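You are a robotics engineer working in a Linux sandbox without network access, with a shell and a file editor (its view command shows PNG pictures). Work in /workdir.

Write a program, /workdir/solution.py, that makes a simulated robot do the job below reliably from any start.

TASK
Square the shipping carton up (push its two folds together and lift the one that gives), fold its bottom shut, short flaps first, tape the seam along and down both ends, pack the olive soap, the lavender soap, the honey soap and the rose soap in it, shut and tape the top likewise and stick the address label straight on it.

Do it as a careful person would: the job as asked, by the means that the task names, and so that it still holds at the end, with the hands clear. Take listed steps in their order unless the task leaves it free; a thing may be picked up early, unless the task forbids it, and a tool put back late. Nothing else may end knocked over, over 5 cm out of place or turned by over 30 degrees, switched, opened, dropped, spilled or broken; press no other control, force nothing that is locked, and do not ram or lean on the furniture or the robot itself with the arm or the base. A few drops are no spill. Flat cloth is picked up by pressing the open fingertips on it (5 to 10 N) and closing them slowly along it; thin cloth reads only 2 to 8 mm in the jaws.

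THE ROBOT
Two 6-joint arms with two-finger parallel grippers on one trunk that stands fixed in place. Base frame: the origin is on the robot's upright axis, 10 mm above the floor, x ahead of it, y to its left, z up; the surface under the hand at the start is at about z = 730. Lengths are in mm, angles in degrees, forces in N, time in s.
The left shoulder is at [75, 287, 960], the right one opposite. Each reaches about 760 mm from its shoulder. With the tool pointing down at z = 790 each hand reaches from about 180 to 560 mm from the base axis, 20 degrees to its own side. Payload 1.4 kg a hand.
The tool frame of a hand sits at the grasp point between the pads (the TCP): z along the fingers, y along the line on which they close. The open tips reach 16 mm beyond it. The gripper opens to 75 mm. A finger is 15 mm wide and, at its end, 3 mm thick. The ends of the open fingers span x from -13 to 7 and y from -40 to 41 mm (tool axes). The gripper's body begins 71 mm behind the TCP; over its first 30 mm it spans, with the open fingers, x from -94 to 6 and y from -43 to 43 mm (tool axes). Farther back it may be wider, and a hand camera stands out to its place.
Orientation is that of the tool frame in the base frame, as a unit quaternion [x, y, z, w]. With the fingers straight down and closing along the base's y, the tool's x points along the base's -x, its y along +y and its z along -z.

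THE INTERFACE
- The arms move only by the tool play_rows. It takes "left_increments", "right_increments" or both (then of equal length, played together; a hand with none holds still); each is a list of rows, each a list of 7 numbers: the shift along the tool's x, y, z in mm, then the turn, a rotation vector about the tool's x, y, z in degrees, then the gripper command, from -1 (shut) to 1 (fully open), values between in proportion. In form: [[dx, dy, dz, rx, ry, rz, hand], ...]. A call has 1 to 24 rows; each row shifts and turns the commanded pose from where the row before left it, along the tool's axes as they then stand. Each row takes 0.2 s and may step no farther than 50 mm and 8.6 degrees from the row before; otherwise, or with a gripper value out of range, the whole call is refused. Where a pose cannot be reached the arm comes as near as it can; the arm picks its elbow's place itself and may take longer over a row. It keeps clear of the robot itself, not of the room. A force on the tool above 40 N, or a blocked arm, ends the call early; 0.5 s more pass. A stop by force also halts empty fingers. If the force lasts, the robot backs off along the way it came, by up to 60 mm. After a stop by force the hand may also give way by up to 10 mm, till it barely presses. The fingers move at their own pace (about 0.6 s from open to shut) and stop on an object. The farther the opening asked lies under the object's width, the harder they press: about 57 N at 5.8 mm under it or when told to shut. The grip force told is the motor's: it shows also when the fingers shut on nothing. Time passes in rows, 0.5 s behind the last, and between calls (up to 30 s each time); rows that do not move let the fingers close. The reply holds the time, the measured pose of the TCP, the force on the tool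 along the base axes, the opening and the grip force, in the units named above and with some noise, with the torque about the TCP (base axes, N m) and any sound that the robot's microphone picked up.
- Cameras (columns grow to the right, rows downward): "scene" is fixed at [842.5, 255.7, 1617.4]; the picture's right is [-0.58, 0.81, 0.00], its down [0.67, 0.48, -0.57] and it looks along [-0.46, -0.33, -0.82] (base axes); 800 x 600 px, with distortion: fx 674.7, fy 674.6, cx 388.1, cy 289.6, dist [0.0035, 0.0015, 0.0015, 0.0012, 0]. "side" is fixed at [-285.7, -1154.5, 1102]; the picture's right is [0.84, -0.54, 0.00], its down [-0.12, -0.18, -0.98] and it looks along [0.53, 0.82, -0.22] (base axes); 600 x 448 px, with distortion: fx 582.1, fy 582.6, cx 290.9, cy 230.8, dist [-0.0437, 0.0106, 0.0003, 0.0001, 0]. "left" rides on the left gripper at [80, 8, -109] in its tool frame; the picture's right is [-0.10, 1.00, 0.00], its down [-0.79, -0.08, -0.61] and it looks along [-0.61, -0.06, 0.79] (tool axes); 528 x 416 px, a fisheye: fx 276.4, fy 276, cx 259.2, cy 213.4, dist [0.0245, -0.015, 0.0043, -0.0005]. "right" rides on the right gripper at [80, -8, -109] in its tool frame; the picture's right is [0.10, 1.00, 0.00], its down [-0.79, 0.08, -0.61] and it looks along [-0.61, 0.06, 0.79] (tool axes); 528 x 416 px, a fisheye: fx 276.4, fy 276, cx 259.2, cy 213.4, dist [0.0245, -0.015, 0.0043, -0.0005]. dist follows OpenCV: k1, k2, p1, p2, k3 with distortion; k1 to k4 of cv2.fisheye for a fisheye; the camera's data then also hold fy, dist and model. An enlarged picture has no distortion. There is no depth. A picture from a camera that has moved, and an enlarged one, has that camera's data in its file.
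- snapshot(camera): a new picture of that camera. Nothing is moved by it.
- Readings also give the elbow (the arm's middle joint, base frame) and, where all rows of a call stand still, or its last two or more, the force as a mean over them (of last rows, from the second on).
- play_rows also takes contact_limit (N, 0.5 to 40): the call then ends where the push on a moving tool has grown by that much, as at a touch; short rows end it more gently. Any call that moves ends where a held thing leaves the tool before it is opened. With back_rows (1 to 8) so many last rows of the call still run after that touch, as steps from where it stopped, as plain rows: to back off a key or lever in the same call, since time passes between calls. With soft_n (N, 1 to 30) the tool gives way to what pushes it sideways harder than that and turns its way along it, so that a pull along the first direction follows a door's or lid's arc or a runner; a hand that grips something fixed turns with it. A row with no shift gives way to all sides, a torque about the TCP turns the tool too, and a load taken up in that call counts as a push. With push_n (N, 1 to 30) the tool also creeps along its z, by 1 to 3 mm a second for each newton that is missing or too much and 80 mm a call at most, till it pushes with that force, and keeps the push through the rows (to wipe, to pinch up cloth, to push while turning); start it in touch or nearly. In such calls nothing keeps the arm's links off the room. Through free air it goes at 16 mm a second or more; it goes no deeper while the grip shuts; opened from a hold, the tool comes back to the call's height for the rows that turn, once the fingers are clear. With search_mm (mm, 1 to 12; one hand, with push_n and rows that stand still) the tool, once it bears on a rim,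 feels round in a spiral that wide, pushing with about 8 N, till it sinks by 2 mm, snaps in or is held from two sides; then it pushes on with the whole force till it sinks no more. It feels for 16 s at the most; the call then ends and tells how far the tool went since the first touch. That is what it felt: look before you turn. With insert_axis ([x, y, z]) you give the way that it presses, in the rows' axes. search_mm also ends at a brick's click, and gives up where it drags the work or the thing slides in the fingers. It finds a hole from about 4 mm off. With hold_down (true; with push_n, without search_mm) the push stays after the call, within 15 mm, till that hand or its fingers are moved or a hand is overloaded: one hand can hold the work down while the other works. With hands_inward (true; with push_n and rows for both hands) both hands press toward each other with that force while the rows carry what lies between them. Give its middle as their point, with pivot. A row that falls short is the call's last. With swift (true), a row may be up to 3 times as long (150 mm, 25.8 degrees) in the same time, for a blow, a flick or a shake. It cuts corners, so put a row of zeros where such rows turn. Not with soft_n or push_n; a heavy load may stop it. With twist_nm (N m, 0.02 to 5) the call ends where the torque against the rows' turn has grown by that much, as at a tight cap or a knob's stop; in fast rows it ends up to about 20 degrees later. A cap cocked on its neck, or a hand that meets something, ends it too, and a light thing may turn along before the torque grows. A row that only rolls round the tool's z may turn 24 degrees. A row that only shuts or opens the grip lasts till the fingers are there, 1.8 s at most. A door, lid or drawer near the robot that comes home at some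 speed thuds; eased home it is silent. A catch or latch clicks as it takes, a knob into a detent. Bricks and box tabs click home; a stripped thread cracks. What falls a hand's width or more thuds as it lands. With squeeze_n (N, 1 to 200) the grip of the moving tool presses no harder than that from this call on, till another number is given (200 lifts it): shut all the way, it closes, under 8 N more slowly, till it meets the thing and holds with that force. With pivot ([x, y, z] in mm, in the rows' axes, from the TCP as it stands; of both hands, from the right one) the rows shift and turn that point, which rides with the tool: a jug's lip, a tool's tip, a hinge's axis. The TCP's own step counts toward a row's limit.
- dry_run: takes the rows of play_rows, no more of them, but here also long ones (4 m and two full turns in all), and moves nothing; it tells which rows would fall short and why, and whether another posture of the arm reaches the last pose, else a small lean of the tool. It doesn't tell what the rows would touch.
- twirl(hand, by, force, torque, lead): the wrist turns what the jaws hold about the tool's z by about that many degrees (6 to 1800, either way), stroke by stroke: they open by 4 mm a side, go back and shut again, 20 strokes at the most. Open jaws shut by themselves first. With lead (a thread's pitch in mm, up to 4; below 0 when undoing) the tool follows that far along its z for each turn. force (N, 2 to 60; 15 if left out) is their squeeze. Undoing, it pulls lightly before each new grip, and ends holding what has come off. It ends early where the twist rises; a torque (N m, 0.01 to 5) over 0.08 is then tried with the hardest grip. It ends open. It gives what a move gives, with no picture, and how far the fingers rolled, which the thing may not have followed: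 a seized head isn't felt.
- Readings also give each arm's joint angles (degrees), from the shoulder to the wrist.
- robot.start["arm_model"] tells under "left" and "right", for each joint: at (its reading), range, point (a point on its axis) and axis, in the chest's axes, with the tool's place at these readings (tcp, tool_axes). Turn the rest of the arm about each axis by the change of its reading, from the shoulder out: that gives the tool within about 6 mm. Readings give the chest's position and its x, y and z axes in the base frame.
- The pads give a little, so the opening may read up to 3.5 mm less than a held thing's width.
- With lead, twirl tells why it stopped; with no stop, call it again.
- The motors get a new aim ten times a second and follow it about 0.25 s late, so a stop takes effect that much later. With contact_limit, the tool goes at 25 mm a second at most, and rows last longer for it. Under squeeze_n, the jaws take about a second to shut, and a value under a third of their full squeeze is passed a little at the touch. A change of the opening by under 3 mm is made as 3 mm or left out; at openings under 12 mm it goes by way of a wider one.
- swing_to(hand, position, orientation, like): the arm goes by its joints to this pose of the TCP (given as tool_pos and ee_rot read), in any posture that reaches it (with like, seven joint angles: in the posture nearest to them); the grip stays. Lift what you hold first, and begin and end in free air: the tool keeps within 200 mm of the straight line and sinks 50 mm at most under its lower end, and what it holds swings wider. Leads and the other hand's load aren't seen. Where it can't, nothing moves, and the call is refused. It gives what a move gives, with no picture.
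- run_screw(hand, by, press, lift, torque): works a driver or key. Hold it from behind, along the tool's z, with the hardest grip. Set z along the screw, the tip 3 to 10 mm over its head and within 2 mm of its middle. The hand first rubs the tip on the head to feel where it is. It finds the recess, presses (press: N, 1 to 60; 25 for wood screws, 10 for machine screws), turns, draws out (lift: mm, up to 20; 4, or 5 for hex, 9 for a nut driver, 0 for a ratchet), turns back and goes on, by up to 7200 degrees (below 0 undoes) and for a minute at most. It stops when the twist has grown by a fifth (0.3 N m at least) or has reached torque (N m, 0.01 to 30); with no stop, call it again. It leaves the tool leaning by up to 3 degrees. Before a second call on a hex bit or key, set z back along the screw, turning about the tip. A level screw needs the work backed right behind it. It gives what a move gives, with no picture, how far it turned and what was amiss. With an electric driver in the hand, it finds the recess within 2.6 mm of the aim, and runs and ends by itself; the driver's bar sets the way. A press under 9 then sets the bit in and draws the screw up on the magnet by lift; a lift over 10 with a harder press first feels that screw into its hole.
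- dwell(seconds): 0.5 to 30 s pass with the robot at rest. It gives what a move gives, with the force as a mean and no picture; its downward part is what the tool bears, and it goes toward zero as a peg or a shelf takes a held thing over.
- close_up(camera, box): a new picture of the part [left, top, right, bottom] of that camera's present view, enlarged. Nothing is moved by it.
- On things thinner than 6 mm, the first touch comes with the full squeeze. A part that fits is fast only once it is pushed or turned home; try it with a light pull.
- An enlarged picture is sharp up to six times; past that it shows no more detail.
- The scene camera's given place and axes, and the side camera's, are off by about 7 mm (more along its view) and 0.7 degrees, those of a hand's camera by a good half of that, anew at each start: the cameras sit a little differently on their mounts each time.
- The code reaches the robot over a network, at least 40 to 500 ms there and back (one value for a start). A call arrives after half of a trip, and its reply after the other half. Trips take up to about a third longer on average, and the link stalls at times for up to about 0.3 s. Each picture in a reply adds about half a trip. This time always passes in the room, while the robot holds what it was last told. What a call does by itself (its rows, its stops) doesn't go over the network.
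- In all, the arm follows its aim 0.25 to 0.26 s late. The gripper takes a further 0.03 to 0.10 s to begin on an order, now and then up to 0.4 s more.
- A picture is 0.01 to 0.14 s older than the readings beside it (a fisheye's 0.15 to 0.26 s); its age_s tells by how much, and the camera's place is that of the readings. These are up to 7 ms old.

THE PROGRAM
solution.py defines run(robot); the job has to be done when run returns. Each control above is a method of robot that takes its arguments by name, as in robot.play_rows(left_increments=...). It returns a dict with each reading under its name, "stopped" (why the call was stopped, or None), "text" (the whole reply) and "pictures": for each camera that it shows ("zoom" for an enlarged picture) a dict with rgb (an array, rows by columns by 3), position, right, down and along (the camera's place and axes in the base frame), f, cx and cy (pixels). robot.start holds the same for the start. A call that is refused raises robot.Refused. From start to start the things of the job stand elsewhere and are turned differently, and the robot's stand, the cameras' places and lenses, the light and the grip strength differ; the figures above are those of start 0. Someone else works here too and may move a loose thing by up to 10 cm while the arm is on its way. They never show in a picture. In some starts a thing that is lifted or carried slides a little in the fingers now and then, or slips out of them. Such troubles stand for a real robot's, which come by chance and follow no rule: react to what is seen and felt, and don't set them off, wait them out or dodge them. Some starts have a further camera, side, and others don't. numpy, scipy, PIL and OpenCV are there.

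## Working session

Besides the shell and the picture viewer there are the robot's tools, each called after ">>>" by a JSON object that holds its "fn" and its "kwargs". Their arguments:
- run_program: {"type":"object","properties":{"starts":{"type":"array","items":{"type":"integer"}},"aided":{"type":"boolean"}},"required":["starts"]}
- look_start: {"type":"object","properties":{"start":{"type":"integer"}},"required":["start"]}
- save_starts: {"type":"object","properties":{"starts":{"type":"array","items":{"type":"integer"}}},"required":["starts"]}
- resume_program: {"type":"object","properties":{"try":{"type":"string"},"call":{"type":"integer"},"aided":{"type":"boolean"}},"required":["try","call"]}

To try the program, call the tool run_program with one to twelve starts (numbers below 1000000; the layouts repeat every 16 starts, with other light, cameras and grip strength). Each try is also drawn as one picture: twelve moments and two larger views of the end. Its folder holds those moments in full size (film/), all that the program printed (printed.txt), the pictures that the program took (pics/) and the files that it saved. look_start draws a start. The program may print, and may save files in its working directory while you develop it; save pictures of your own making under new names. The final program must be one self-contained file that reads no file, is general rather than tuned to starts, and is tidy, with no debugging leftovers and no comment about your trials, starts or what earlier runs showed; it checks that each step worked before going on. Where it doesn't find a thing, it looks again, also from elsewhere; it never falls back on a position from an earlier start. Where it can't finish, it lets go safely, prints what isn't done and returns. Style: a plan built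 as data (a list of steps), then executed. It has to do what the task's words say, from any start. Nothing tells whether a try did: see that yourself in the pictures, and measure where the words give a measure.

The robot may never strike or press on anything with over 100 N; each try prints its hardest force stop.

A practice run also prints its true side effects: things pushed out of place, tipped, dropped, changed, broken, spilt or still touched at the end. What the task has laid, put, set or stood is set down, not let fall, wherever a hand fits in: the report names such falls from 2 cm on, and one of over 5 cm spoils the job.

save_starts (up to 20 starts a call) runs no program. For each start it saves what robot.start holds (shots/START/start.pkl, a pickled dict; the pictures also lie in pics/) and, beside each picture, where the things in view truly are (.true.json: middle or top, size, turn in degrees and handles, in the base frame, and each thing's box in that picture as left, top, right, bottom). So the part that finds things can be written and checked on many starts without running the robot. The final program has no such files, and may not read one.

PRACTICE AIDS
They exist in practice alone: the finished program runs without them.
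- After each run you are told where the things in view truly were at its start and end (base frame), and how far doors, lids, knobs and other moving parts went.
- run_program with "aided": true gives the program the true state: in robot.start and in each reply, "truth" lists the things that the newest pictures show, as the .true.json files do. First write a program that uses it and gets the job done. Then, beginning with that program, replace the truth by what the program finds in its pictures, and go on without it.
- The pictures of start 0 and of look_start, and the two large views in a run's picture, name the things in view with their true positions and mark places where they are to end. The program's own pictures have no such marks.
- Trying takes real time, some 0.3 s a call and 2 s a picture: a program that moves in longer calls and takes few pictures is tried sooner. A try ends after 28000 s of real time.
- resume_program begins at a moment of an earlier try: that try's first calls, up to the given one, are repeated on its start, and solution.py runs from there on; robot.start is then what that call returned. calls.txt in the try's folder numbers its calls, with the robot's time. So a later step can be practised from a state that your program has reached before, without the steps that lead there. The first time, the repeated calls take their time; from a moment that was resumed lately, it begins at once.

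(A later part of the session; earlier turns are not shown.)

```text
truly, parts that move: shipping carton left bottom flap turns from 90 (shut) to 0 (open) degrees: 0 at the start, 0 to 115.5 on the way, 89.7 at the end; shipping carton left wall turns from 90 (shut) to 0 (open) degrees: 2 at the start, 2 to 134.8 on the way, 87.4 at the end; shipping carton left top flap turns from 90 (shut) to 0 (open) degrees: 0 at the start, 0 to 101 on the way, 89.9 at the end; shipping carton front bottom flap turns from 90 (shut) to 0 (open) degrees: 0 at the start, -1.8 to 90.3 on the way, 90 at the end; shipping carton front top flap turns from 90 (shut) to 0 (open) degrees: 0 at the start, -1.9 to 90.3 on the way, 90.2 at the end; shipping carton back bottom flap turns from 90 (shut) to 0 (open) degrees: 0 at the start, -4.1 to 90.3 on the way, 90 at the end; shipping carton back wall turns from 90 (shut) to 0 (open) degrees: 178 at the start, 45.2 to 178 on the way, 92.6 at the end; shipping carton back top flap turns from 90 (shut) to 0 (open) degrees: 0 at the start, -2 to 90.3 on the way, 90.2 at the end
Could not move the soaps out of the way: the olive has been moved

start 172: the program ran to its end; ended at 1098 s after 601 calls; force stops 0; side effects: none; picture: runs/101_start172/film.png
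truly, at the start (base frame, mm): olive soap middle [591.0, 196.0, 760.0], turned 173.0 degrees; shipping carton inside top [508.0, -110.0, 822.0], turned -116.0 degrees; lavender soap middle [419.0, 137.0, 760.0], turned 16.0 degrees; honey soap middle [568.0, 60.0, 760.0], turned 77.0 degrees; rose soap middle [496.0, 291.0, 760.0], turned 67.0 degrees; address label middle [704.0, 11.0, 819.0], turned -95.0 degrees; shipping carton back bottom flap middle [403.0, -226.0, 754.0], turned to 0.0 degrees (shut 90.0, open 0.0); shipping carton front bottom flap middle [468.0, -91.0, 745.0], turned to 0.0 degrees (shut 90.0, open 0.0); shipping carton left bottom flap middle [487.0, -61.0, 752.0], turned to 0.0 degrees (shut 90.0, open 0.0); shipping carton right bottom flap middle [391.0, -259.0, 748.0], turned to -0.0 degrees (shut 90.0, open 0.0); shipping carton back wall middle [478.0, -262.0, 754.0], turned to 178.0 degrees (shut 90.0, open 0.0); shipping carton left wall middle [559.0, -96.0, 752.0], turned to 2.0 degrees (shut 90.0, open 0.0); shipping carton right wall middle [463.0, -294.0, 748.0], turned to 2.0 degrees (shut 90.0, open 0.0); shipping carton back top flap middle [554.0, -299.0, 754.0], turned to 0.0 degrees (shut 90.0, open 0.0); shipping carton front top flap middle [619.0, -164.0, 745.0], turned to 0.0 degrees (shut 90.0, open 0.0); shipping carton left top flap middle [631.0, -131.0, 752.0], turned to 0.0 degrees (shut 90.0, open 0.0)
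truly, at the end (base frame, mm): shipping carton middle [521.0, -165.0, 865.0], turned -31.0 degrees; olive soap middle [443.0, 399.0, 760.0], turned -91.0 degrees; shipping carton inside top [560.0, -99.0, 905.0], turned -31.0 degrees; lavender soap middle [582.0, 380.0, 760.0], turned 69.0 degrees; honey soap middle [643.0, 233.0, 760.0], turned -130.0 degrees; rose soap middle [496.0, 291.0, 760.0], turned 67.0 degrees; address label middle [704.0, 11.0, 819.0], turned -95.0 degrees; shipping carton front bottom flap middle [541.0, -132.0, 911.0], turned to 90.3 degrees (shut 90.0, open 0.0); shipping carton left bottom flap middle [498.0, -63.0, 907.0], turned to 90.0 degrees (shut 90.0, open 0.0); shipping carton left wall middle [466.0, -43.0, 865.0], turned to 88.4 degrees (shut 90.0, open 0.0); shipping carton front top flap middle [521.0, -165.0, 781.0], turned to 0.2 degrees (shut 90.0, open 0.0); shipping carton right bottom flap middle [626.0, -137.0, 907.0], turned to 90.0 degrees (shut 90.0, open 0.0); shipping carton back bottom flap middle [583.0, -68.0, 911.0], turned to 90.3 degrees (shut 90.0, open 0.0); shipping carton left top flap middle [466.0, -43.0, 785.0], turned to 1.3 degrees (shut 90.0, open 0.0); red tape gun middle [531.0, -531.0, 773.0], turned 34.0 degrees; shipping carton right wall middle [658.0, -157.0, 865.0], turned to 88.4 degrees (shut 90.0, open 0.0)
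truly, parts that move: shipping carton back bottom flap turns from 90 (shut) to 0 (open) degrees: 0 at the start, -3.9 to 90.3 on the way, 90.3 at the end; shipping carton front bottom flap turns from 90 (shut) to 0 (open) degrees: 0 at the start, -1.7 to 90.3 on the way, 90.3 at the end; shipping carton left bottom flap turns from 90 (shut) to 0 (open) degrees: 0 at the start, 0 to 117.7 on the way, 90 at the end; shipping carton right bottom flap turns from 90 (shut) to 0 (open) degrees: -0 at the start, -0 to 119.1 on the way, 90 at the end; shipping carton back wall turns from 90 (shut) to 0 (open) degrees: 178 at the start, 45 to 178 on the way, 91.6 at the end; shipping carton left wall turns from 90 (shut) to 0 (open) degrees: 2 at the start, 2 to 135 on the way, 88.4 at the end; shipping carton right wall turns from 90 (shut) to 0 (open) degrees: 2 at the start, 2 to 135 on the way, 88.4 at the end; shipping carton back top flap turns from 90 (shut) to 0 (open) degrees: 0 at the start, 0 to 1.4 on the way, 1 at the end
Could not tape the bottom: the tape does not go down an end
Could not tape the bottom: no hand has a clear way to the carton's top
Could not tape the bottom: no hand has a clear way to the carton's top
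Could not tape the bottom: no hand has a clear way to the carton's top
Could not tape the bottom: no hand has a clear way to the carton's top
Could not tape the bottom: no hand has a clear way to the carton's top
Could not tape the bottom: no hand has a clear way to the carton's top
Could not tape the bottom: no hand has a clear way to the carton's top

start 177: the program ran to its end; ended at 1435 s after 727 calls; force stops 0; side effects: none; picture: runs/101_start177/film.png
truly, at the start (base frame, mm): shipping carton middle [369.0, -261.0, 748.0], turned -77.0 degrees; olive soap middle [380.0, -52.0, 762.0], turned -85.0 degrees; shipping carton inside top [331.0, -270.0, 824.0], turned -77.0 degrees; lavender soap middle [382.0, 39.0, 762.0], turned -7.0 degrees; honey soap middle [490.0, -16.0, 762.0], turned -8.0 degrees; rose soap middle [453.0, 138.0, 762.0], turned -119.0 degrees; address label middle [627.0, -72.0, 821.0], turned -121.0 degrees; shipping carton left bottom flap middle [283.0, -245.0, 754.0], turned to 0.0 degrees (shut 90.0, open 0.0); shipping carton left wall middle [361.0, -227.0, 754.0], turned to 2.0 degrees (shut 90.0, open 0.0); shipping carton front bottom flap middle [288.0, -280.0, 748.0], turned to 0.0 degrees (shut 90.0, open 0.0); shipping carton left top flap middle [439.0, -208.0, 754.0], turned to 0.0 degrees (shut 90.0, open 0.0); shipping carton front top flap middle [451.0, -242.0, 748.0], turned to 0.0 degrees (shut 90.0, open 0.0); shipping carton back bottom flap middle [322.0, -426.0, 757.0], turned to 0.0 degrees (shut 90.0, open 0.0); shipping carton back wall middle [404.0, -407.0, 757.0], turned to 178.0 degrees (shut 90.0, open 0.0); shipping carton back top flap middle [485.0, -387.0, 757.0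], turned to 0.0 degrees (shut 90.0, open 0.0); shipping carton right bottom flap middle [334.0, -460.0, 750.0], turned to -0.0 degrees (shut 90.0, open 0.0)
truly, at the end (base frame, mm): shipping carton middle [512.0, -129.0, 793.0], turned -48.0 degrees; olive soap middle [506.0, -205.0, 770.0], turned -46.0 degrees; shipping carton inside top [455.0, -180.0, 754.0], turned -48.0 degrees; lavender soap middle [425.0, -135.0, 770.0], turned 131.0 degrees; honey soap middle [509.0, -210.0, 803.0], turned -46.0 degrees; rose soap middle [437.0, -135.0, 803.0], turned -45.0 degrees; address label middle [412.0, -187.0, 841.0], turned -138.0 degrees; shipping carton back top flap middle [430.0, -210.0, 839.0], turned to 90.2 degrees (shut 90.0, open 0.0); shipping carton back wall middle [402.0, -236.0, 793.0], turned to 92.6 degrees (shut 90.0, open 0.0); shipping carton left top flap middle [409.0, -126.0, 835.0], turned to 89.9 degrees (shut 90.0, open 0.0); shipping carton right top flap middle [505.0, -238.0, 835.0], turned to 89.9 degrees (shut 90.0, open 0.0); shipping carton front top flap middle [483.0, -154.0, 839.0], turned to 90.2 degrees (shut 90.0, open 0.0); shipping carton left wall middle [382.0, -99.0, 793.0], turned to 87.4 degrees (shut 90.0, open 0.0); shipping carton back bottom flap middle [430.0, -210.0, 748.0], turned to 90.0 degrees (shut 90.0, open 0.0); shipping carton right wall middle [531.0, -266.0, 793.0], turned to 87.4 degrees (shut 90.0, open 0.0); shipping carton left bottom flap middle [409.0, -126.0, 751.0], turned to 89.7 degrees (shut 90.0, open 0.0)
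truly, parts that move: shipping carton left bottom flap turns from 90 (shut) to 0 (open) degrees: 0 at the start, 0 to 113.9 on the way, 89.7 at the end; shipping carton left wall turns from 90 (shut) to 0 (open) degrees: 2 at the start, 2 to 133.7 on the way, 87.4 at the end; shipping carton front bottom flap turns from 90 (shut) to 0 (open) degrees: 0 at the start, -1.9 to 90.3 on the way, 90 at the end; shipping carton left top flap turns from 90 (shut) to 0 (open) degrees: 0 at the start, 0 to 101.1 on the way, 89.9 at the end; shipping carton front top flap turns from 90 (shut) to 0 (open) degrees: 0 at the start, -17.8 to 90.3 on the way, 90.2 at the end; shipping carton back bottom flap turns from 90 (shut) to 0 (open) degrees: 0 at the start, -5.3 to 90.3 on the way, 90 at the end; shipping carton back wall turns from 90 (shut) to 0 (open) degrees: 178 at the start, 46.3 to 178 on the way, 92.6 at the end; shipping carton back top flap turns from 90 (shut) to 0 (open) degrees: 0 at the start, -1.8 to 90.3 on the way, 90.2 at the end

start 178: the program ran to its end; ended at 1171 s after 685 calls; force stops 0; side effects: none; picture: runs/101_start178/film.png
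truly, at the start (base frame, mm): shipping carton middle [495.0, -113.0, 751.0], turned -82.0 degrees; olive soap middle [378.0, 62.0, 766.0], turned 11.0 degrees; shipping carton inside top [456.0, -119.0, 828.0], turned -82.0 degrees; lavender soap middle [336.0, 229.0, 766.0], turned -124.0 degrees; honey soap middle [502.0, 80.0, 766.0], turned 4.0 degrees; rose soap middle [489.0, 169.0, 766.0], turned 10.0 degrees; address label middle [604.0, 130.0, 824.0], turned -82.0 degrees; shipping carton left bottom flap middle [411.0, -90.0, 757.0], turned to 0.0 degrees (shut 90.0, open 0.0); shipping carton front bottom flap middle [412.0, -125.0, 751.0], turned to 0.0 degrees (shut 90.0, open 0.0); shipping carton left wall middle [490.0, -78.0, 757.0], turned to 2.0 degrees (shut 90.0, open 0.0); shipping carton back bottom flap middle [434.0, -274.0, 760.0], turned to 0.0 degrees (shut 90.0, open 0.0); label feeder middle [641.0, 136.0, 787.0], turned -82.0 degrees; shipping carton right bottom flap middle [443.0, -308.0, 753.0], turned to -0.0 degrees (shut 90.0, open 0.0); shipping carton back wall middle [517.0, -261.0, 760.0], turned to 178.0 degrees (shut 90.0, open 0.0); shipping carton left top flap middle [569.0, -67.0, 757.0], turned to 0.0 degrees (shut 90.0, open 0.0); shipping carton front top flap middle [578.0, -101.0, 751.0], turned to 0.0 degrees (shut 90.0, open 0.0)
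truly, at the end (base frame, mm): shipping carton middle [538.0, -102.0, 796.0], turned -50.0 degrees; olive soap middle [521.0, -184.0, 773.0], turned -49.0 degrees; shipping carton inside top [479.0, -151.0, 757.0], turned -50.0 degrees; lavender soap middle [459.0, -103.0, 773.0], turned -50.0 degrees; honey soap middle [529.0, -190.0, 806.0], turned 133.0 degrees; rose soap middle [453.0, -110.0, 806.0], turned 132.0 degrees; address label middle [432.0, -157.0, 844.0], turned -140.0 degrees; shipping carton back top flap middle [454.0, -181.0, 842.0], turned to 90.2 degrees (shut 90.0, open 0.0); shipping carton back wall middle [424.0, -205.0, 796.0], turned to 92.6 degrees (shut 90.0, open 0.0); shipping carton right top flap middle [527.0, -211.0, 838.0], turned to 89.9 degrees (shut 90.0, open 0.0); shipping carton left top flap middle [435.0, -96.0, 838.0], turned to 89.9 degrees (shut 90.0, open 0.0); shipping carton front top flap middle [509.0, -126.0, 842.0], turned to 90.2 degrees (shut 90.0, open 0.0); shipping carton back bottom flap middle [454.0, -181.0, 751.0], turned to 90.0 degrees (shut 90.0, open 0.0); shipping carton left wall middle [409.0, -68.0, 796.0], turned to 87.4 degrees (shut 90.0, open 0.0); shipping carton right wall middle [553.0, -240.0, 796.0], turned to 87.4 degrees (shut 90.0, open 0.0); shipping carton right bottom flap middle [527.0, -211.0, 755.0], turned to 89.7 degrees (shut 90.0, open 0.0)
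truly, parts that move: shipping carton left bottom flap turns from 90 (shut) to 0 (open) degrees: 0 at the start, 0 to 124.9 on the way, 89.7 at the end; shipping carton front bottom flap turns from 90 (shut) to 0 (open) degrees: 0 at the start, -1.8 to 90.3 on the way, 90 at the end; shipping carton left wall turns from 90 (shut) to 0 (open) degrees: 2 at the start, 2 to 135 on the way, 87.4 at the end; shipping carton back bottom flap turns from 90 (shut) to 0 (open) degrees: 0 at the start, -4 to 90.3 on the way, 90 at the end; shipping carton right bottom flap turns from 90 (shut) to 0 (open) degrees: -0 at the start, -0 to 132.3 on the way, 89.7 at the end; shipping carton back wall turns from 90 (shut) to 0 (open) degrees: 178 at the start, 45 to 178 on the way, 92.6 at the end; shipping carton left top flap turns from 90 (shut) to 0 (open) degrees: 0 at the start, 0 to 101 on the way, 89.9 at the end; shipping carton front top flap turns from 90 (shut) to 0 (open) degrees: 0 at the start, -1.3 to 90.3 on the way, 90.2 at the end

start 180: the program ran to its end; ended at 1025 s after 585 calls; force stops 0; side effects: none; picture: runs/101_start180/film.png
truly, at the start (base frame, mm): shipping carton middle [359.0, -79.0, 747.0], turned -89.0 degrees; olive soap middle [266.0, 109.0, 762.0], turned 4.0 degrees; shipping carton inside top [320.0, -80.0, 824.0], turned -89.0 degrees; lavender soap middle [244.0, 250.0, 762.0], turned -32.0 degrees; honey soap middle [393.0, 88.0, 762.0], turned 168.0 degrees; rose soap middle [474.0, 270.0, 762.0], turned 86.0 degrees; address label middle [498.0, 149.0, 820.0], turned -89.0 degrees; shipping carton left wall middle [359.0, -44.0, 753.0], turned to 2.0 degrees (shut 90.0, open 0.0); shipping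 carton left bottom flap middle [279.0, -45.0, 753.0], turned to 0.0 degrees (shut 90.0, open 0.0); shipping carton front bottom flap middle [276.0, -80.0, 747.0], turned to 0.0 degrees (shut 90.0, open 0.0); shipping carton left top flap middle [439.0, -42.0, 753.0], turned to 0.0 degrees (shut 90.0, open 0.0); shipping carton front top flap middle [443.0, -77.0, 747.0], turned to 0.0 degrees (shut 90.0, open 0.0); shipping carton back wall middle [362.0, -229.0, 756.0], turned to 178.0 degrees (shut 90.0, open 0.0); shipping carton back bottom flap middle [279.0, -230.0, 756.0], turned to 0.0 degrees (shut 90.0, open 0.0); shipping carton back top flap middle [446.0, -227.0, 756.0], turned to 0.0 degrees (shut 90.0, open 0.0); shipping carton right wall middle [363.0, -264.0, 749.0], turned to 2.0 degrees (shut 90.0, open 0.0)
truly, at the end (base frame, mm): shipping carton middle [603.0, -156.0, 792.0], turned -84.0 degrees; olive soap middle [266.0, 109.0, 762.0], turned 4.0 degrees; shipping carton inside top [527.0, -164.0, 753.0], turned -84.0 degrees; lavender soap middle [244.0, 250.0, 762.0], turned -32.0 degrees; honey soap middle [363.0, 325.0, 762.0], turned 133.0 degrees; rose soap middle [474.0, 270.0, 762.0], turned 86.0 degrees; address label middle [498.0, 149.0, 820.0], turned -89.0 degrees; shipping carton back top flap middle [452.0, -179.0, 876.0], turned to 1.3 degrees (shut 90.0, open 0.0); shipping carton right top flap middle [539.0, -278.0, 872.0], turned to 1.4 degrees (shut 90.0, open 0.0); shipping carton back wall middle [451.0, -179.0, 792.0], turned to 92.6 degrees (shut 90.0, open 0.0); shipping carton right wall middle [538.0, -279.0, 792.0], turned to 87.4 degrees (shut 90.0, open 0.0); red tape gun middle [420.0, -474.0, 774.0], turned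 32.0 degrees; shipping carton left top flap middle [515.0, -57.0, 872.0], turned to 1.4 degrees (shut 90.0, open 0.0); shipping carton front top flap middle [600.0, -157.0, 876.0], turned to 4.8 degrees (shut 90.0, open 0.0); shipping carton back bottom flap middle [489.0, -175.0, 747.0], turned to 90.1 degrees (shut 90.0, open 0.0); shipping carton right bottom flap middle [533.0, -241.0, 751.0], turned to 89.8 degrees (shut 90.0, open 0.0)
truly, parts that move: shipping carton left wall turns from 90 (shut) to 0 (open) degrees: 2 at the start, 2 to 135 on the way, 87.4 at the end; shipping carton left bottom flap turns from 90 (shut) to 0 (open) degrees: 0 at the start, 0 to 130.3 on the way, 89.8 at the end; shipping carton front bottom flap turns from 90 (shut) to 0 (open) degrees: 0 at the start, -1.9 to 90.3 on the way, 90.1 at the end; shipping carton left top flap turns from 90 (shut) to 0 (open) degrees: 0 at the start, 0 to 4.1 on the way, 1.4 at the end; shipping carton front top flap turns from 90 (shut) to 0 (open) degrees: 0 at the start, -0.5 to 4.8 on the way, 4.8 at the end; shipping carton back wall turns from 90 (shut) to 0 (open) degrees: 178 at the start, 45 to 178 on the way, 92.6 at the end; shipping carton back bottom flap turns from 90 (shut) to 0 (open) degrees: 0 at the start, -5.5 to 90.3 on the way, 90.1 at the end; shipping carton back top flap turns from 90 (shut) to 0 (open) degrees: 0 at the start, -0.1 to 2.2 on the way, 1.3 at the end
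Could not stand the carton on its bottom: stopped in row 17 (right hand): the held thing left the tool; the commanded pose is now the measured one
Could not stand the carton on its bottom: the flap is not in the fingers
Could not stand the carton on its bottom: the flap is not in the fingers
Could not stand the carton on its bottom: the flap is not in the fingers
Could not stand the carton on its bottom: the flap is not in the fingers
Could not stand the carton on its bottom: the flap is not in the fingers
Could not stand the carton on its bottom: the flap is not in the fingers
Could not stand the carton on its bottom: the flap is not in the fingers

start 181: the program ran to its end; ended at 1647 s after 874 calls; force stops 0; side effects: none; picture: runs/101_start181/film.png
truly, at the start (base frame, mm): shipping carton middle [401.0, -272.0, 749.0], turned -91.0 degrees; olive soap middle [611.0, -16.0, 764.0], turned 19.0 degrees; shipping carton inside top [361.0, -271.0, 826.0], turned -91.0 degrees; lavender soap middle [478.0, 59.0, 764.0], turned -28.0 degrees; honey soap middle [386.0, 126.0, 764.0], turned -104.0 degrees; rose soap middle [430.0, -64.0, 764.0], turned -99.0 degrees; address label middle [609.0, -186.0, 822.0], turned -88.0 degrees; shipping carton left bottom flap middle [322.0, -235.0, 755.0], turned to 0.0 degrees (shut 90.0, open 0.0); shipping carton front bottom flap middle [317.0, -270.0, 749.0], turned to 0.0 degrees (shut 90.0, open 0.0); shipping carton left wall middle [402.0, -237.0, 755.0], turned to 2.0 degrees (shut 90.0, open 0.0); shipping carton left top flap middle [482.0, -239.0, 755.0], turned to 0.0 degrees (shut 90.0, open 0.0); shipping carton back bottom flap middle [314.0, -420.0, 758.0], turned to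 0.0 degrees (shut 90.0, open 0.0); shipping carton front top flap middle [485.0, -274.0, 749.0], turned to 0.0 degrees (shut 90.0, open 0.0); shipping carton back wall middle [397.0, -422.0, 758.0], turned to 178.0 degrees (shut 90.0, open 0.0); shipping carton right bottom flap middle [317.0, -455.0, 752.0], turned to -0.0 degrees (shut 90.0, open 0.0); shipping carton right wall middle [397.0, -457.0, 752.0], turned to 2.0 degrees (shut 90.0, open 0.0)
truly, at the end (base frame, mm): shipping carton middle [461.0, -372.0, 795.0], turned -94.0 degrees; olive soap middle [405.0, -423.0, 771.0], turned -92.0 degrees; shipping carton inside top [385.0, -367.0, 755.0], turned -94.0 degrees; lavender soap middle [395.0, -313.0, 771.0], turned 87.0 degrees; honey soap middle [406.0, -424.0, 804.0], turned -94.0 degrees; rose soap middle [408.0, -312.0, 804.0], turned -94.0 degrees; address label middle [349.0, -348.0, 842.0], turned 176.0 degrees; shipping carton back top flap middle [346.0, -371.0, 840.0], turned to 90.2 degrees (shut 90.0, open 0.0); shipping carton left top flap middle [390.0, -297.0, 836.0], turned to 89.9 degrees (shut 90.0, open 0.0); shipping carton front top flap middle [423.0, -370.0, 840.0], turned to 90.2 degrees (shut 90.0, open 0.0); shipping carton back wall middle [308.0, -369.0, 795.0], turned to 92.6 degrees (shut 90.0, open 0.0); shipping carton left wall middle [391.0, -259.0, 795.0], turned to 87.4 degrees (shut 90.0, open 0.0); shipping carton right top flap middle [378.0, -444.0, 836.0], turned to 89.9 degrees (shut 90.0, open 0.0); shipping carton left bottom flap middle [390.0, -297.0, 753.0], turned to 89.7 degrees (shut 90.0, open 0.0); shipping carton back bottom flap middle [346.0, -371.0, 749.0], turned to 90.0 degrees (shut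 90.0, open 0.0); shipping carton right wall middle [377.0, -482.0, 795.0], turned to 87.4 degrees (shut 90.0, open 0.0)
truly, parts that move: shipping carton left bottom flap turns from 90 (shut) to 0 (open) degrees: 0 at the start, 0 to 120.2 on the way, 89.7 at the end; shipping carton front bottom flap turns from 90 (shut) to 0 (open) degrees: 0 at the start, -1.9 to 90.3 on the way, 90 at the end; shipping carton left wall turns from 90 (shut) to 0 (open) degrees: 2 at the start, 2 to 133.7 on the way, 87.4 at the end; shipping carton left top flap turns from 90 (shut) to 0 (open) degrees: 0 at the start, -1.2 to 101 on the way, 89.9 at the end; shipping carton back bottom flap turns from 90 (shut) to 0 (open) degrees: 0 at the start, -6.5 to 90.3 on the way, 90 at the end; shipping carton front top flap turns from 90 (shut) to 0 (open) degrees: 0 at the start, -2.4 to 90.3 on the way, 90.2 at the end; shipping carton back wall turns from 90 (shut) to 0 (open) degrees: 178 at the start, 46.3 to 178 on the way, 92.6 at the end; shipping carton right bottom flap turns from 90 (shut) to 0 (open) degrees: -0 at the start, -0.4 to 124.7 on the way, 89.7 at the end
Could not stand the carton bottom up: the carton does not stay square
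Could not stand the carton bottom up: the left hand has no clear way to the fold
Could not fold the first short bottom flap: a short flap has not taken its fold

start 182: the program ran to its end; ended at 1439 s after 750 calls; force stops 0; side effects: none; picture: runs/101_start182/film.png
truly, at the start (base frame, mm): shipping carton middle [485.0, -192.0, 750.0], turned -54.0 degrees; olive soap middle [400.0, 18.0, 765.0], turned 35.0 degrees; shipping carton inside top [453.0, -216.0, 827.0], turned -54.0 degrees; lavender soap middle [531.0, 22.0, 765.0], turned -22.0 degrees; honey soap middle [545.0, 196.0, 765.0], turned -164.0 degrees; rose soap middle [573.0, 100.0, 765.0], turned -12.0 degrees; address label middle [650.0, -15.0, 823.0], turned -88.0 degrees; shipping carton left bottom flap middle [400.0, -211.0, 757.0], turned to 0.0 degrees (shut 90.0, open 0.0); shipping carton front bottom flap middle [418.0, -242.0, 750.0], turned to 0.0 degrees (shut 90.0, open 0.0); shipping carton left wall middle [464.0, -164.0, 757.0], turned to 2.0 degrees (shut 90.0, open 0.0); shipping carton left top flap middle [529.0, -117.0, 757.0], turned to 0.0 degrees (shut 90.0, open 0.0); shipping carton front top flap middle [553.0, -143.0, 750.0], turned to 0.0 degrees (shut 90.0, open 0.0); shipping carton back bottom flap middle [506.0, -363.0, 759.0], turned to 0.0 degrees (shut 90.0, open 0.0); shipping carton back wall middle [574.0, -313.0, 759.0], turned to 178.0 degrees (shut 90.0, open 0.0); shipping carton right bottom flap middle [530.0, -389.0, 753.0], turned to -0.0 degrees (shut 90.0, open 0.0); shipping carton back top flap middle [641.0, -264.0, 759.0], turned to 0.0 degrees (shut 90.0, open 0.0)
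truly, at the end (base frame, mm): shipping carton middle [521.0, -139.0, 796.0], turned -52.0 degrees; olive soap middle [511.0, -222.0, 772.0], turned -54.0 degrees; shipping carton inside top [461.0, -185.0, 756.0], turned -52.0 degrees; lavender soap middle [437.0, -136.0, 772.0], turned 129.0 degrees; honey soap middle [500.0, -232.0, 805.0], turned -52.0 degrees; rose soap middle [438.0, -142.0, 805.0], turned 128.0 degrees; address label middle [412.0, -187.0, 843.0], turned -143.0 degrees; shipping carton back top flap middle [434.0, -214.0, 841.0], turned to 90.2 degrees (shut 90.0, open 0.0); shipping carton back wall middle [404.0, -237.0, 796.0], turned to 92.6 degrees (shut 90.0, open 0.0); shipping carton right top flap middle [506.0, -247.0, 838.0], turned to 89.9 degrees (shut 90.0, open 0.0); shipping carton left top flap middle [419.0, -129.0, 838.0], turned to 89.9 degrees (shut 90.0, open 0.0); shipping carton front top flap middle [491.0, -162.0, 841.0], turned to 90.2 degrees (shut 90.0, open 0.0); shipping carton back bottom flap middle [434.0, -214.0, 750.0], turned to 90.0 degrees (shut 90.0, open 0.0); shipping carton left wall middle [394.0, -99.0, 796.0], turned to 87.4 degrees (shut 90.0, open 0.0); shipping carton right wall middle [531.0, -277.0, 796.0], turned to 87.4 degrees (shut 90.0, open 0.0); shipping carton right bottom flap middle [506.0, -247.0, 754.0], turned to 89.7 degrees (shut 90.0, open 0.0)
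truly, parts that move: shipping carton left bottom flap turns from 90 (shut) to 0 (open) degrees: 0 at the start, 0 to 118.1 on the way, 89.7 at the end; shipping carton front bottom flap turns from 90 (shut) to 0 (open) degrees: 0 at the start, -1.9 to 90.3 on the way, 90 at the end; shipping carton left wall turns from 90 (shut) to 0 (open) degrees: 2 at the start, 2 to 135 on the way, 87.4 at the end; shipping carton left top flap turns from 90 (shut) to 0 (open) degrees: 0 at the start, 0 to 101 on the way, 89.9 at the end; shipping carton front top flap turns from 90 (shut) to 0 (open) degrees: 0 at the start, -1.4 to 90.3 on the way, 90.2 at the end; shipping carton back bottom flap turns from 90 (shut) to 0 (open) degrees: 0 at the start, -3.6 to 90.3 on the way, 90 at the end; shipping carton back wall turns from 90 (shut) to 0 (open) degrees: 178 at the start, 45 to 178 on the way, 92.6 at the end; shipping carton right bottom flap turns from 90 (shut) to 0 (open) degrees: -0 at the start, -0.1 to 125.4 on the way, 89.7 at the end
Could not pack soap 1 of 4: the olive has been moved

start 189: the program ran to its end; ended at 1244 s after 715 calls; force stops 0; side effects: none; picture: runs/101_start189/film.png
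truly, at the start (base frame, mm): shipping carton middle [392.0, -241.0, 746.0], turned -9.0 degrees; olive soap middle [334.0, -3.0, 760.0], turned -22.0 degrees; shipping carton inside top [386.0, -280.0, 822.0], turned -9.0 degrees; lavender soap middle [289.0, 152.0, 760.0], turned -20.0 degrees; honey soap middle [448.0, -3.0, 760.0], turned -97.0 degrees; rose soap middle [529.0, 157.0, 760.0], turned 97.0 degrees; address label middle [555.0, -39.0, 819.0], turned -71.0 degrees; shipping carton left top flap middle [370.0, -157.0, 752.0], turned to 0.0 degrees (shut 90.0, open 0.0); shipping carton left wall middle [358.0, -236.0, 752.0], turned to 2.0 degrees (shut 90.0, open 0.0); shipping carton front top flap middle [406.0, -159.0, 746.0], turned to 0.0 degrees (shut 90.0, open 0.0); shipping carton left bottom flap middle [345.0, -315.0, 752.0], turned to 0.0 degrees (shut 90.0, open 0.0); shipping carton front bottom flap middle [379.0, -324.0, 746.0], turned to 0.0 degrees (shut 90.0, open 0.0); label feeder middle [591.0, -27.0, 781.0], turned -71.0 degrees; shipping carton back top flap middle [554.0, -182.0, 755.0], turned to 0.0 degrees (shut 90.0, open 0.0); shipping carton back wall middle [540.0, -265.0, 755.0], turned to 178.0 degrees (shut 90.0, open 0.0); shipping carton back bottom flap middle [527.0, -348.0, 755.0], turned to 0.0 degrees (shut 90.0, open 0.0)
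truly, at the end (base frame, mm): shipping carton middle [455.0, -271.0, 791.0], turned -71.0 degrees; olive soap middle [407.0, -346.0, 767.0], turned 109.0 degrees; shipping carton inside top [383.0, -296.0, 752.0], turned -71.0 degrees; lavender soap middle [377.0, -245.0, 767.0], turned -72.0 degrees; honey soap middle [419.0, -348.0, 800.0], turned 112.0 degrees; rose soap middle [382.0, -248.0, 800.0], turned -70.0 degrees; address label middle [332.0, -290.0, 839.0], turned -161.0 degrees; shipping carton back top flap middle [348.0, -314.0, 837.0], turned to 90.2 degrees (shut 90.0, open 0.0); shipping carton left top flap middle [361.0, -228.0, 833.0], turned to 89.9 degrees (shut 90.0, open 0.0); shipping carton front top flap middle [419.0, -283.0, 837.0], turned to 90.2 degrees (shut 90.0, open 0.0); shipping carton right top flap middle [406.0, -369.0, 833.0], turned to 89.9 degrees (shut 90.0, open 0.0); shipping carton back wall middle [312.0, -326.0, 791.0], turned to 92.6 degrees (shut 90.0, open 0.0); shipping carton left wall middle [347.0, -193.0, 791.0], turned to 87.4 degrees (shut 90.0, open 0.0); shipping carton back bottom flap middle [348.0, -314.0, 746.0], turned to 90.0 degrees (shut 90.0, open 0.0); shipping carton right wall middle [419.0, -405.0, 791.0], turned to 87.4 degrees (shut 90.0, open 0.0); shipping carton left bottom flap middle [361.0, -228.0, 749.0], turned to 89.7 degrees (shut 90.0, open 0.0)
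truly, parts that move: shipping carton left top flap turns from 90 (shut) to 0 (open) degrees: 0 at the start, 0 to 101 on the way, 89.9 at the end; shipping carton left wall turns from 90 (shut) to 0 (open) degrees: 2 at the start, 2 to 134.9 on the way, 87.4 at the end; shipping carton front top flap turns from 90 (shut) to 0 (open) degrees: 0 at the start, -1.4 to 90.3 on the way, 90.2 at the end; shipping carton left bottom flap turns from 90 (shut) to 0 (open) degrees: 0 at the start, 0 to 119.1 on the way, 89.7 at the end; shipping carton front bottom flap turns from 90 (shut) to 0 (open) degrees: 0 at the start, -1.9 to 90.3 on the way, 90 at the end; shipping carton back top flap turns from 90 (shut) to 0 (open) degrees: 0 at the start, -2 to 90.3 on the way, 90.2 at the end; shipping carton back wall turns from 90 (shut) to 0 (open) degrees: 178 at the start, 45.1 to 178 on the way, 92.6 at the end; shipping carton back bottom flap turns from 90 (shut) to 0 (open) degrees: 0 at the start, -7 to 90.3 on the way, 90 at the end

start 190: the program ran to its end; ended at 1196 s after 723 calls; force stops 0; side effects: none; picture: runs/101_start190/film.png
truly, at the start (base frame, mm): shipping carton middle [333.0, -128.0, 734.0], turned -117.0 degrees; olive soap middle [377.0, 51.0, 749.0], turned 154.0 degrees; shipping carton inside top [298.0, -110.0, 811.0], turned -117.0 degrees; lavender soap middle [514.0, 183.0, 749.0], turned -27.0 degrees; honey soap middle [517.0, -15.0, 749.0], turned -17.0 degrees; rose soap middle [580.0, 67.0, 749.0], turned -135.0 degrees; address label middle [680.0, 72.0, 808.0], turned -122.0 degrees; shipping carton left wall middle [349.0, -97.0, 741.0], turned to 2.0 degrees (shut 90.0, open 0.0); shipping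 carton left bottom flap middle [278.0, -60.0, 741.0], turned to 0.0 degrees (shut 90.0, open 0.0); shipping carton front bottom flap middle [258.0, -89.0, 734.0], turned to 0.0 degrees (shut 90.0, open 0.0); shipping carton left top flap middle [420.0, -133.0, 741.0], turned to 0.0 degrees (shut 90.0, open 0.0); shipping carton back wall middle [265.0, -261.0, 744.0], turned to 178.0 degrees (shut 90.0, open 0.0); shipping carton front top flap middle [408.0, -166.0, 734.0], turned to 0.0 degrees (shut 90.0, open 0.0); shipping carton back bottom flap middle [190.0, -223.0, 744.0], turned to 0.0 degrees (shut 90.0, open 0.0); shipping carton back top flap middle [339.0, -299.0, 744.0], turned to 0.0 degrees (shut 90.0, open 0.0); shipping carton right wall middle [248.0, -293.0, 737.0], turned to 2.0 degrees (shut 90.0, open 0.0)
truly, at the end (base frame, mm): shipping carton middle [472.0, -228.0, 780.0], turned -65.0 degrees; olive soap middle [441.0, -303.0, 756.0], turned -65.0 degrees; shipping carton inside top [403.0, -261.0, 740.0], turned -65.0 degrees; lavender soap middle [399.0, -213.0, 756.0], turned 117.0 degrees; honey soap middle [443.0, -309.0, 789.0], turned -63.0 degrees; rose soap middle [396.0, -208.0, 789.0], turned -63.0 degrees; address label middle [359.0, -257.0, 828.0], turned -155.0 degrees; shipping carton back top flap middle [371.0, -283.0, 826.0], turned to 90.2 degrees (shut 90.0, open 0.0); shipping carton left top flap middle [374.0, -197.0, 822.0], turned to 89.9 degrees (shut 90.0, open 0.0); shipping carton right top flap middle [434.0, -331.0, 822.0], turned to 89.9 degrees (shut 90.0, open 0.0); shipping carton back wall middle [336.0, -300.0, 780.0], turned to 92.6 degrees (shut 90.0, open 0.0); shipping carton front top flap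 middle [438.0, -245.0, 826.0], turned to 90.2 degrees (shut 90.0, open 0.0); shipping carton left wall middle [356.0, -163.0, 780.0], turned to 87.4 degrees (shut 90.0, open 0.0); shipping carton right wall middle [452.0, -365.0, 780.0], turned to 87.4 degrees (shut 90.0, open 0.0); shipping carton left bottom flap middle [374.0, -197.0, 738.0], turned to 89.7 degrees (shut 90.0, open 0.0); red tape gun middle [322.0, -490.0, 762.0], turned -21.0 degrees
truly, parts that move: shipping carton left wall turns from 90 (shut) to 0 (open) degrees: 2 at the start, 2 to 135 on the way, 87.4 at the end; shipping carton left bottom flap turns from 90 (shut) to 0 (open) degrees: 0 at the start, 0 to 119.4 on the way, 89.7 at the end; shipping carton front bottom flap turns from 90 (shut) to 0 (open) degrees: 0 at the start, -2 to 90.3 on the way, 90 at the end; shipping carton left top flap turns from 90 (shut) to 0 (open) degrees: 0 at the start, 0 to 101 on the way, 89.9 at the end; shipping carton back wall turns from 90 (shut) to 0 (open) degrees: 178 at the start, 45 to 178 on the way, 92.6 at the end; shipping carton front top flap turns from 90 (shut) to 0 (open) degrees: 0 at the start, -1.4 to 90.3 on the way, 90.2 at the end; shipping carton back bottom flap turns from 90 (shut) to 0 (open) degrees: 0 at the start, -4.5 to 90.3 on the way, 90 at the end; shipping carton back top flap turns from 90 (shut) to 0 (open) degrees: 0 at the start, -2 to 90.3 on the way, 90.2 at the end
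Could not move the soaps out of the way: the olive has been moved

start 191: the program ran to its end; ended at 1357 s after 724 calls; force stops 0; side effects: none; picture: runs/101_start191/film.png
truly, at the start (base frame, mm): shipping carton middle [371.0, -282.0, 742.0], turned -12.0 degrees; olive soap middle [279.0, -11.0, 756.0], turned -34.0 degrees; shipping carton inside top [363.0, -321.0, 818.0], turned -12.0 degrees; lavender soap middle [301.0, 153.0, 756.0], turned 93.0 degrees; honey soap middle [473.0, -40.0, 756.0], turned -30.0 degrees; rose soap middle [486.0, 67.0, 756.0], turned -26.0 degrees; address label middle [592.0, -61.0, 815.0], turned -75.0 degrees; shipping carton left top flap middle [354.0, -197.0, 748.0], turned to 0.0 degrees (shut 90.0, open 0.0); shipping carton left wall middle [337.0, -275.0, 748.0], turned to 2.0 degrees (shut 90.0, open 0.0); shipping carton front top flap middle [389.0, -200.0, 742.0], turned to 0.0 degrees (shut 90.0, open 0.0); shipping carton left bottom flap middle [320.0, -353.0, 748.0], turned to 0.0 degrees (shut 90.0, open 0.0); shipping carton front bottom flap middle [354.0, -364.0, 742.0], turned to 0.0 degrees (shut 90.0, open 0.0); shipping carton back top flap middle [535.0, -231.0, 751.0], turned to 0.0 degrees (shut 90.0, open 0.0); shipping carton back wall middle [518.0, -313.0, 751.0], turned to 178.0 degrees (shut 90.0, open 0.0); shipping carton back bottom flap middle [501.0, -395.0, 751.0], turned to 0.0 degrees (shut 90.0, open 0.0); shipping carton right bottom flap middle [536.0, -399.0, 744.0], turned to -0.0 degrees (shut 90.0, open 0.0)
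truly, at the end (base frame, mm): shipping carton middle [459.0, -336.0, 787.0], turned -82.0 degrees; olive soap middle [400.0, -401.0, 764.0], turned 98.0 degrees; shipping carton inside top [383.0, -346.0, 748.0], turned -82.0 degrees; lavender soap middle [393.0, -291.0, 764.0], turned -83.0 degrees; honey soap middle [397.0, -398.0, 797.0], turned -82.0 degrees; rose soap middle [381.0, -300.0, 797.0], turned 96.0 degrees; address label middle [347.0, -353.0, 835.0], turned -170.0 degrees; shipping carton back top flap middle [345.0, -358.0, 833.0], turned to 90.2 degrees (shut 90.0, open 0.0); shipping carton left top flap middle [375.0, -276.0, 829.0], turned to 89.9 degrees (shut 90.0, open 0.0); shipping carton front top flap middle [421.0, -341.0, 833.0], turned to 90.2 degrees (shut 90.0, open 0.0); shipping carton back wall middle [308.0, -363.0, 787.0], turned to 92.6 degrees (shut 90.0, open 0.0); shipping carton right top flap middle [391.0, -423.0, 829.0], turned to 89.9 degrees (shut 90.0, open 0.0); shipping carton left wall middle [368.0, -239.0, 787.0], turned to 87.4 degrees (shut 90.0, open 0.0); shipping carton left bottom flap middle [375.0, -276.0, 745.0], turned to 89.7 degrees (shut 90.0, open 0.0); shipping carton back bottom flap middle [345.0, -358.0, 742.0], turned to 90.0 degrees (shut 90.0, open 0.0); shipping carton right wall middle [398.0, -460.0, 787.0], turned to 87.4 degrees (shut 90.0, open 0.0)
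truly, parts that move: shipping carton left top flap turns from 90 (shut) to 0 (open) degrees: 0 at the start, 0 to 101 on the way, 89.9 at the end; shipping carton left wall turns from 90 (shut) to 0 (open) degrees: 2 at the start, 2 to 134.9 on the way, 87.4 at the end; shipping carton front top flap turns from 90 (shut) to 0 (open) degrees: 0 at the start, -1.3 to 90.3 on the way, 90.2 at the end; shipping carton left bottom flap turns from 90 (shut) to 0 (open) degrees: 0 at the start, 0 to 117.6 on the way, 89.7 at the end; shipping carton front bottom flap turns from 90 (shut) to 0 (open) degrees: 0 at the start, -2 to 90.3 on the way, 90 at the end; shipping carton back top flap turns from 90 (shut) to 0 (open) degrees: 0 at the start, -2 to 90.3 on the way, 90.2 at the end; shipping carton back wall turns from 90 (shut) to 0 (open) degrees: 178 at the start, 45.1 to 178 on the way, 92.6 at the end; shipping carton back bottom flap turns from 90 (shut) to 0 (open) degrees: 0 at the start, -5.1 to 90.3 on the way, 90 at the end
```

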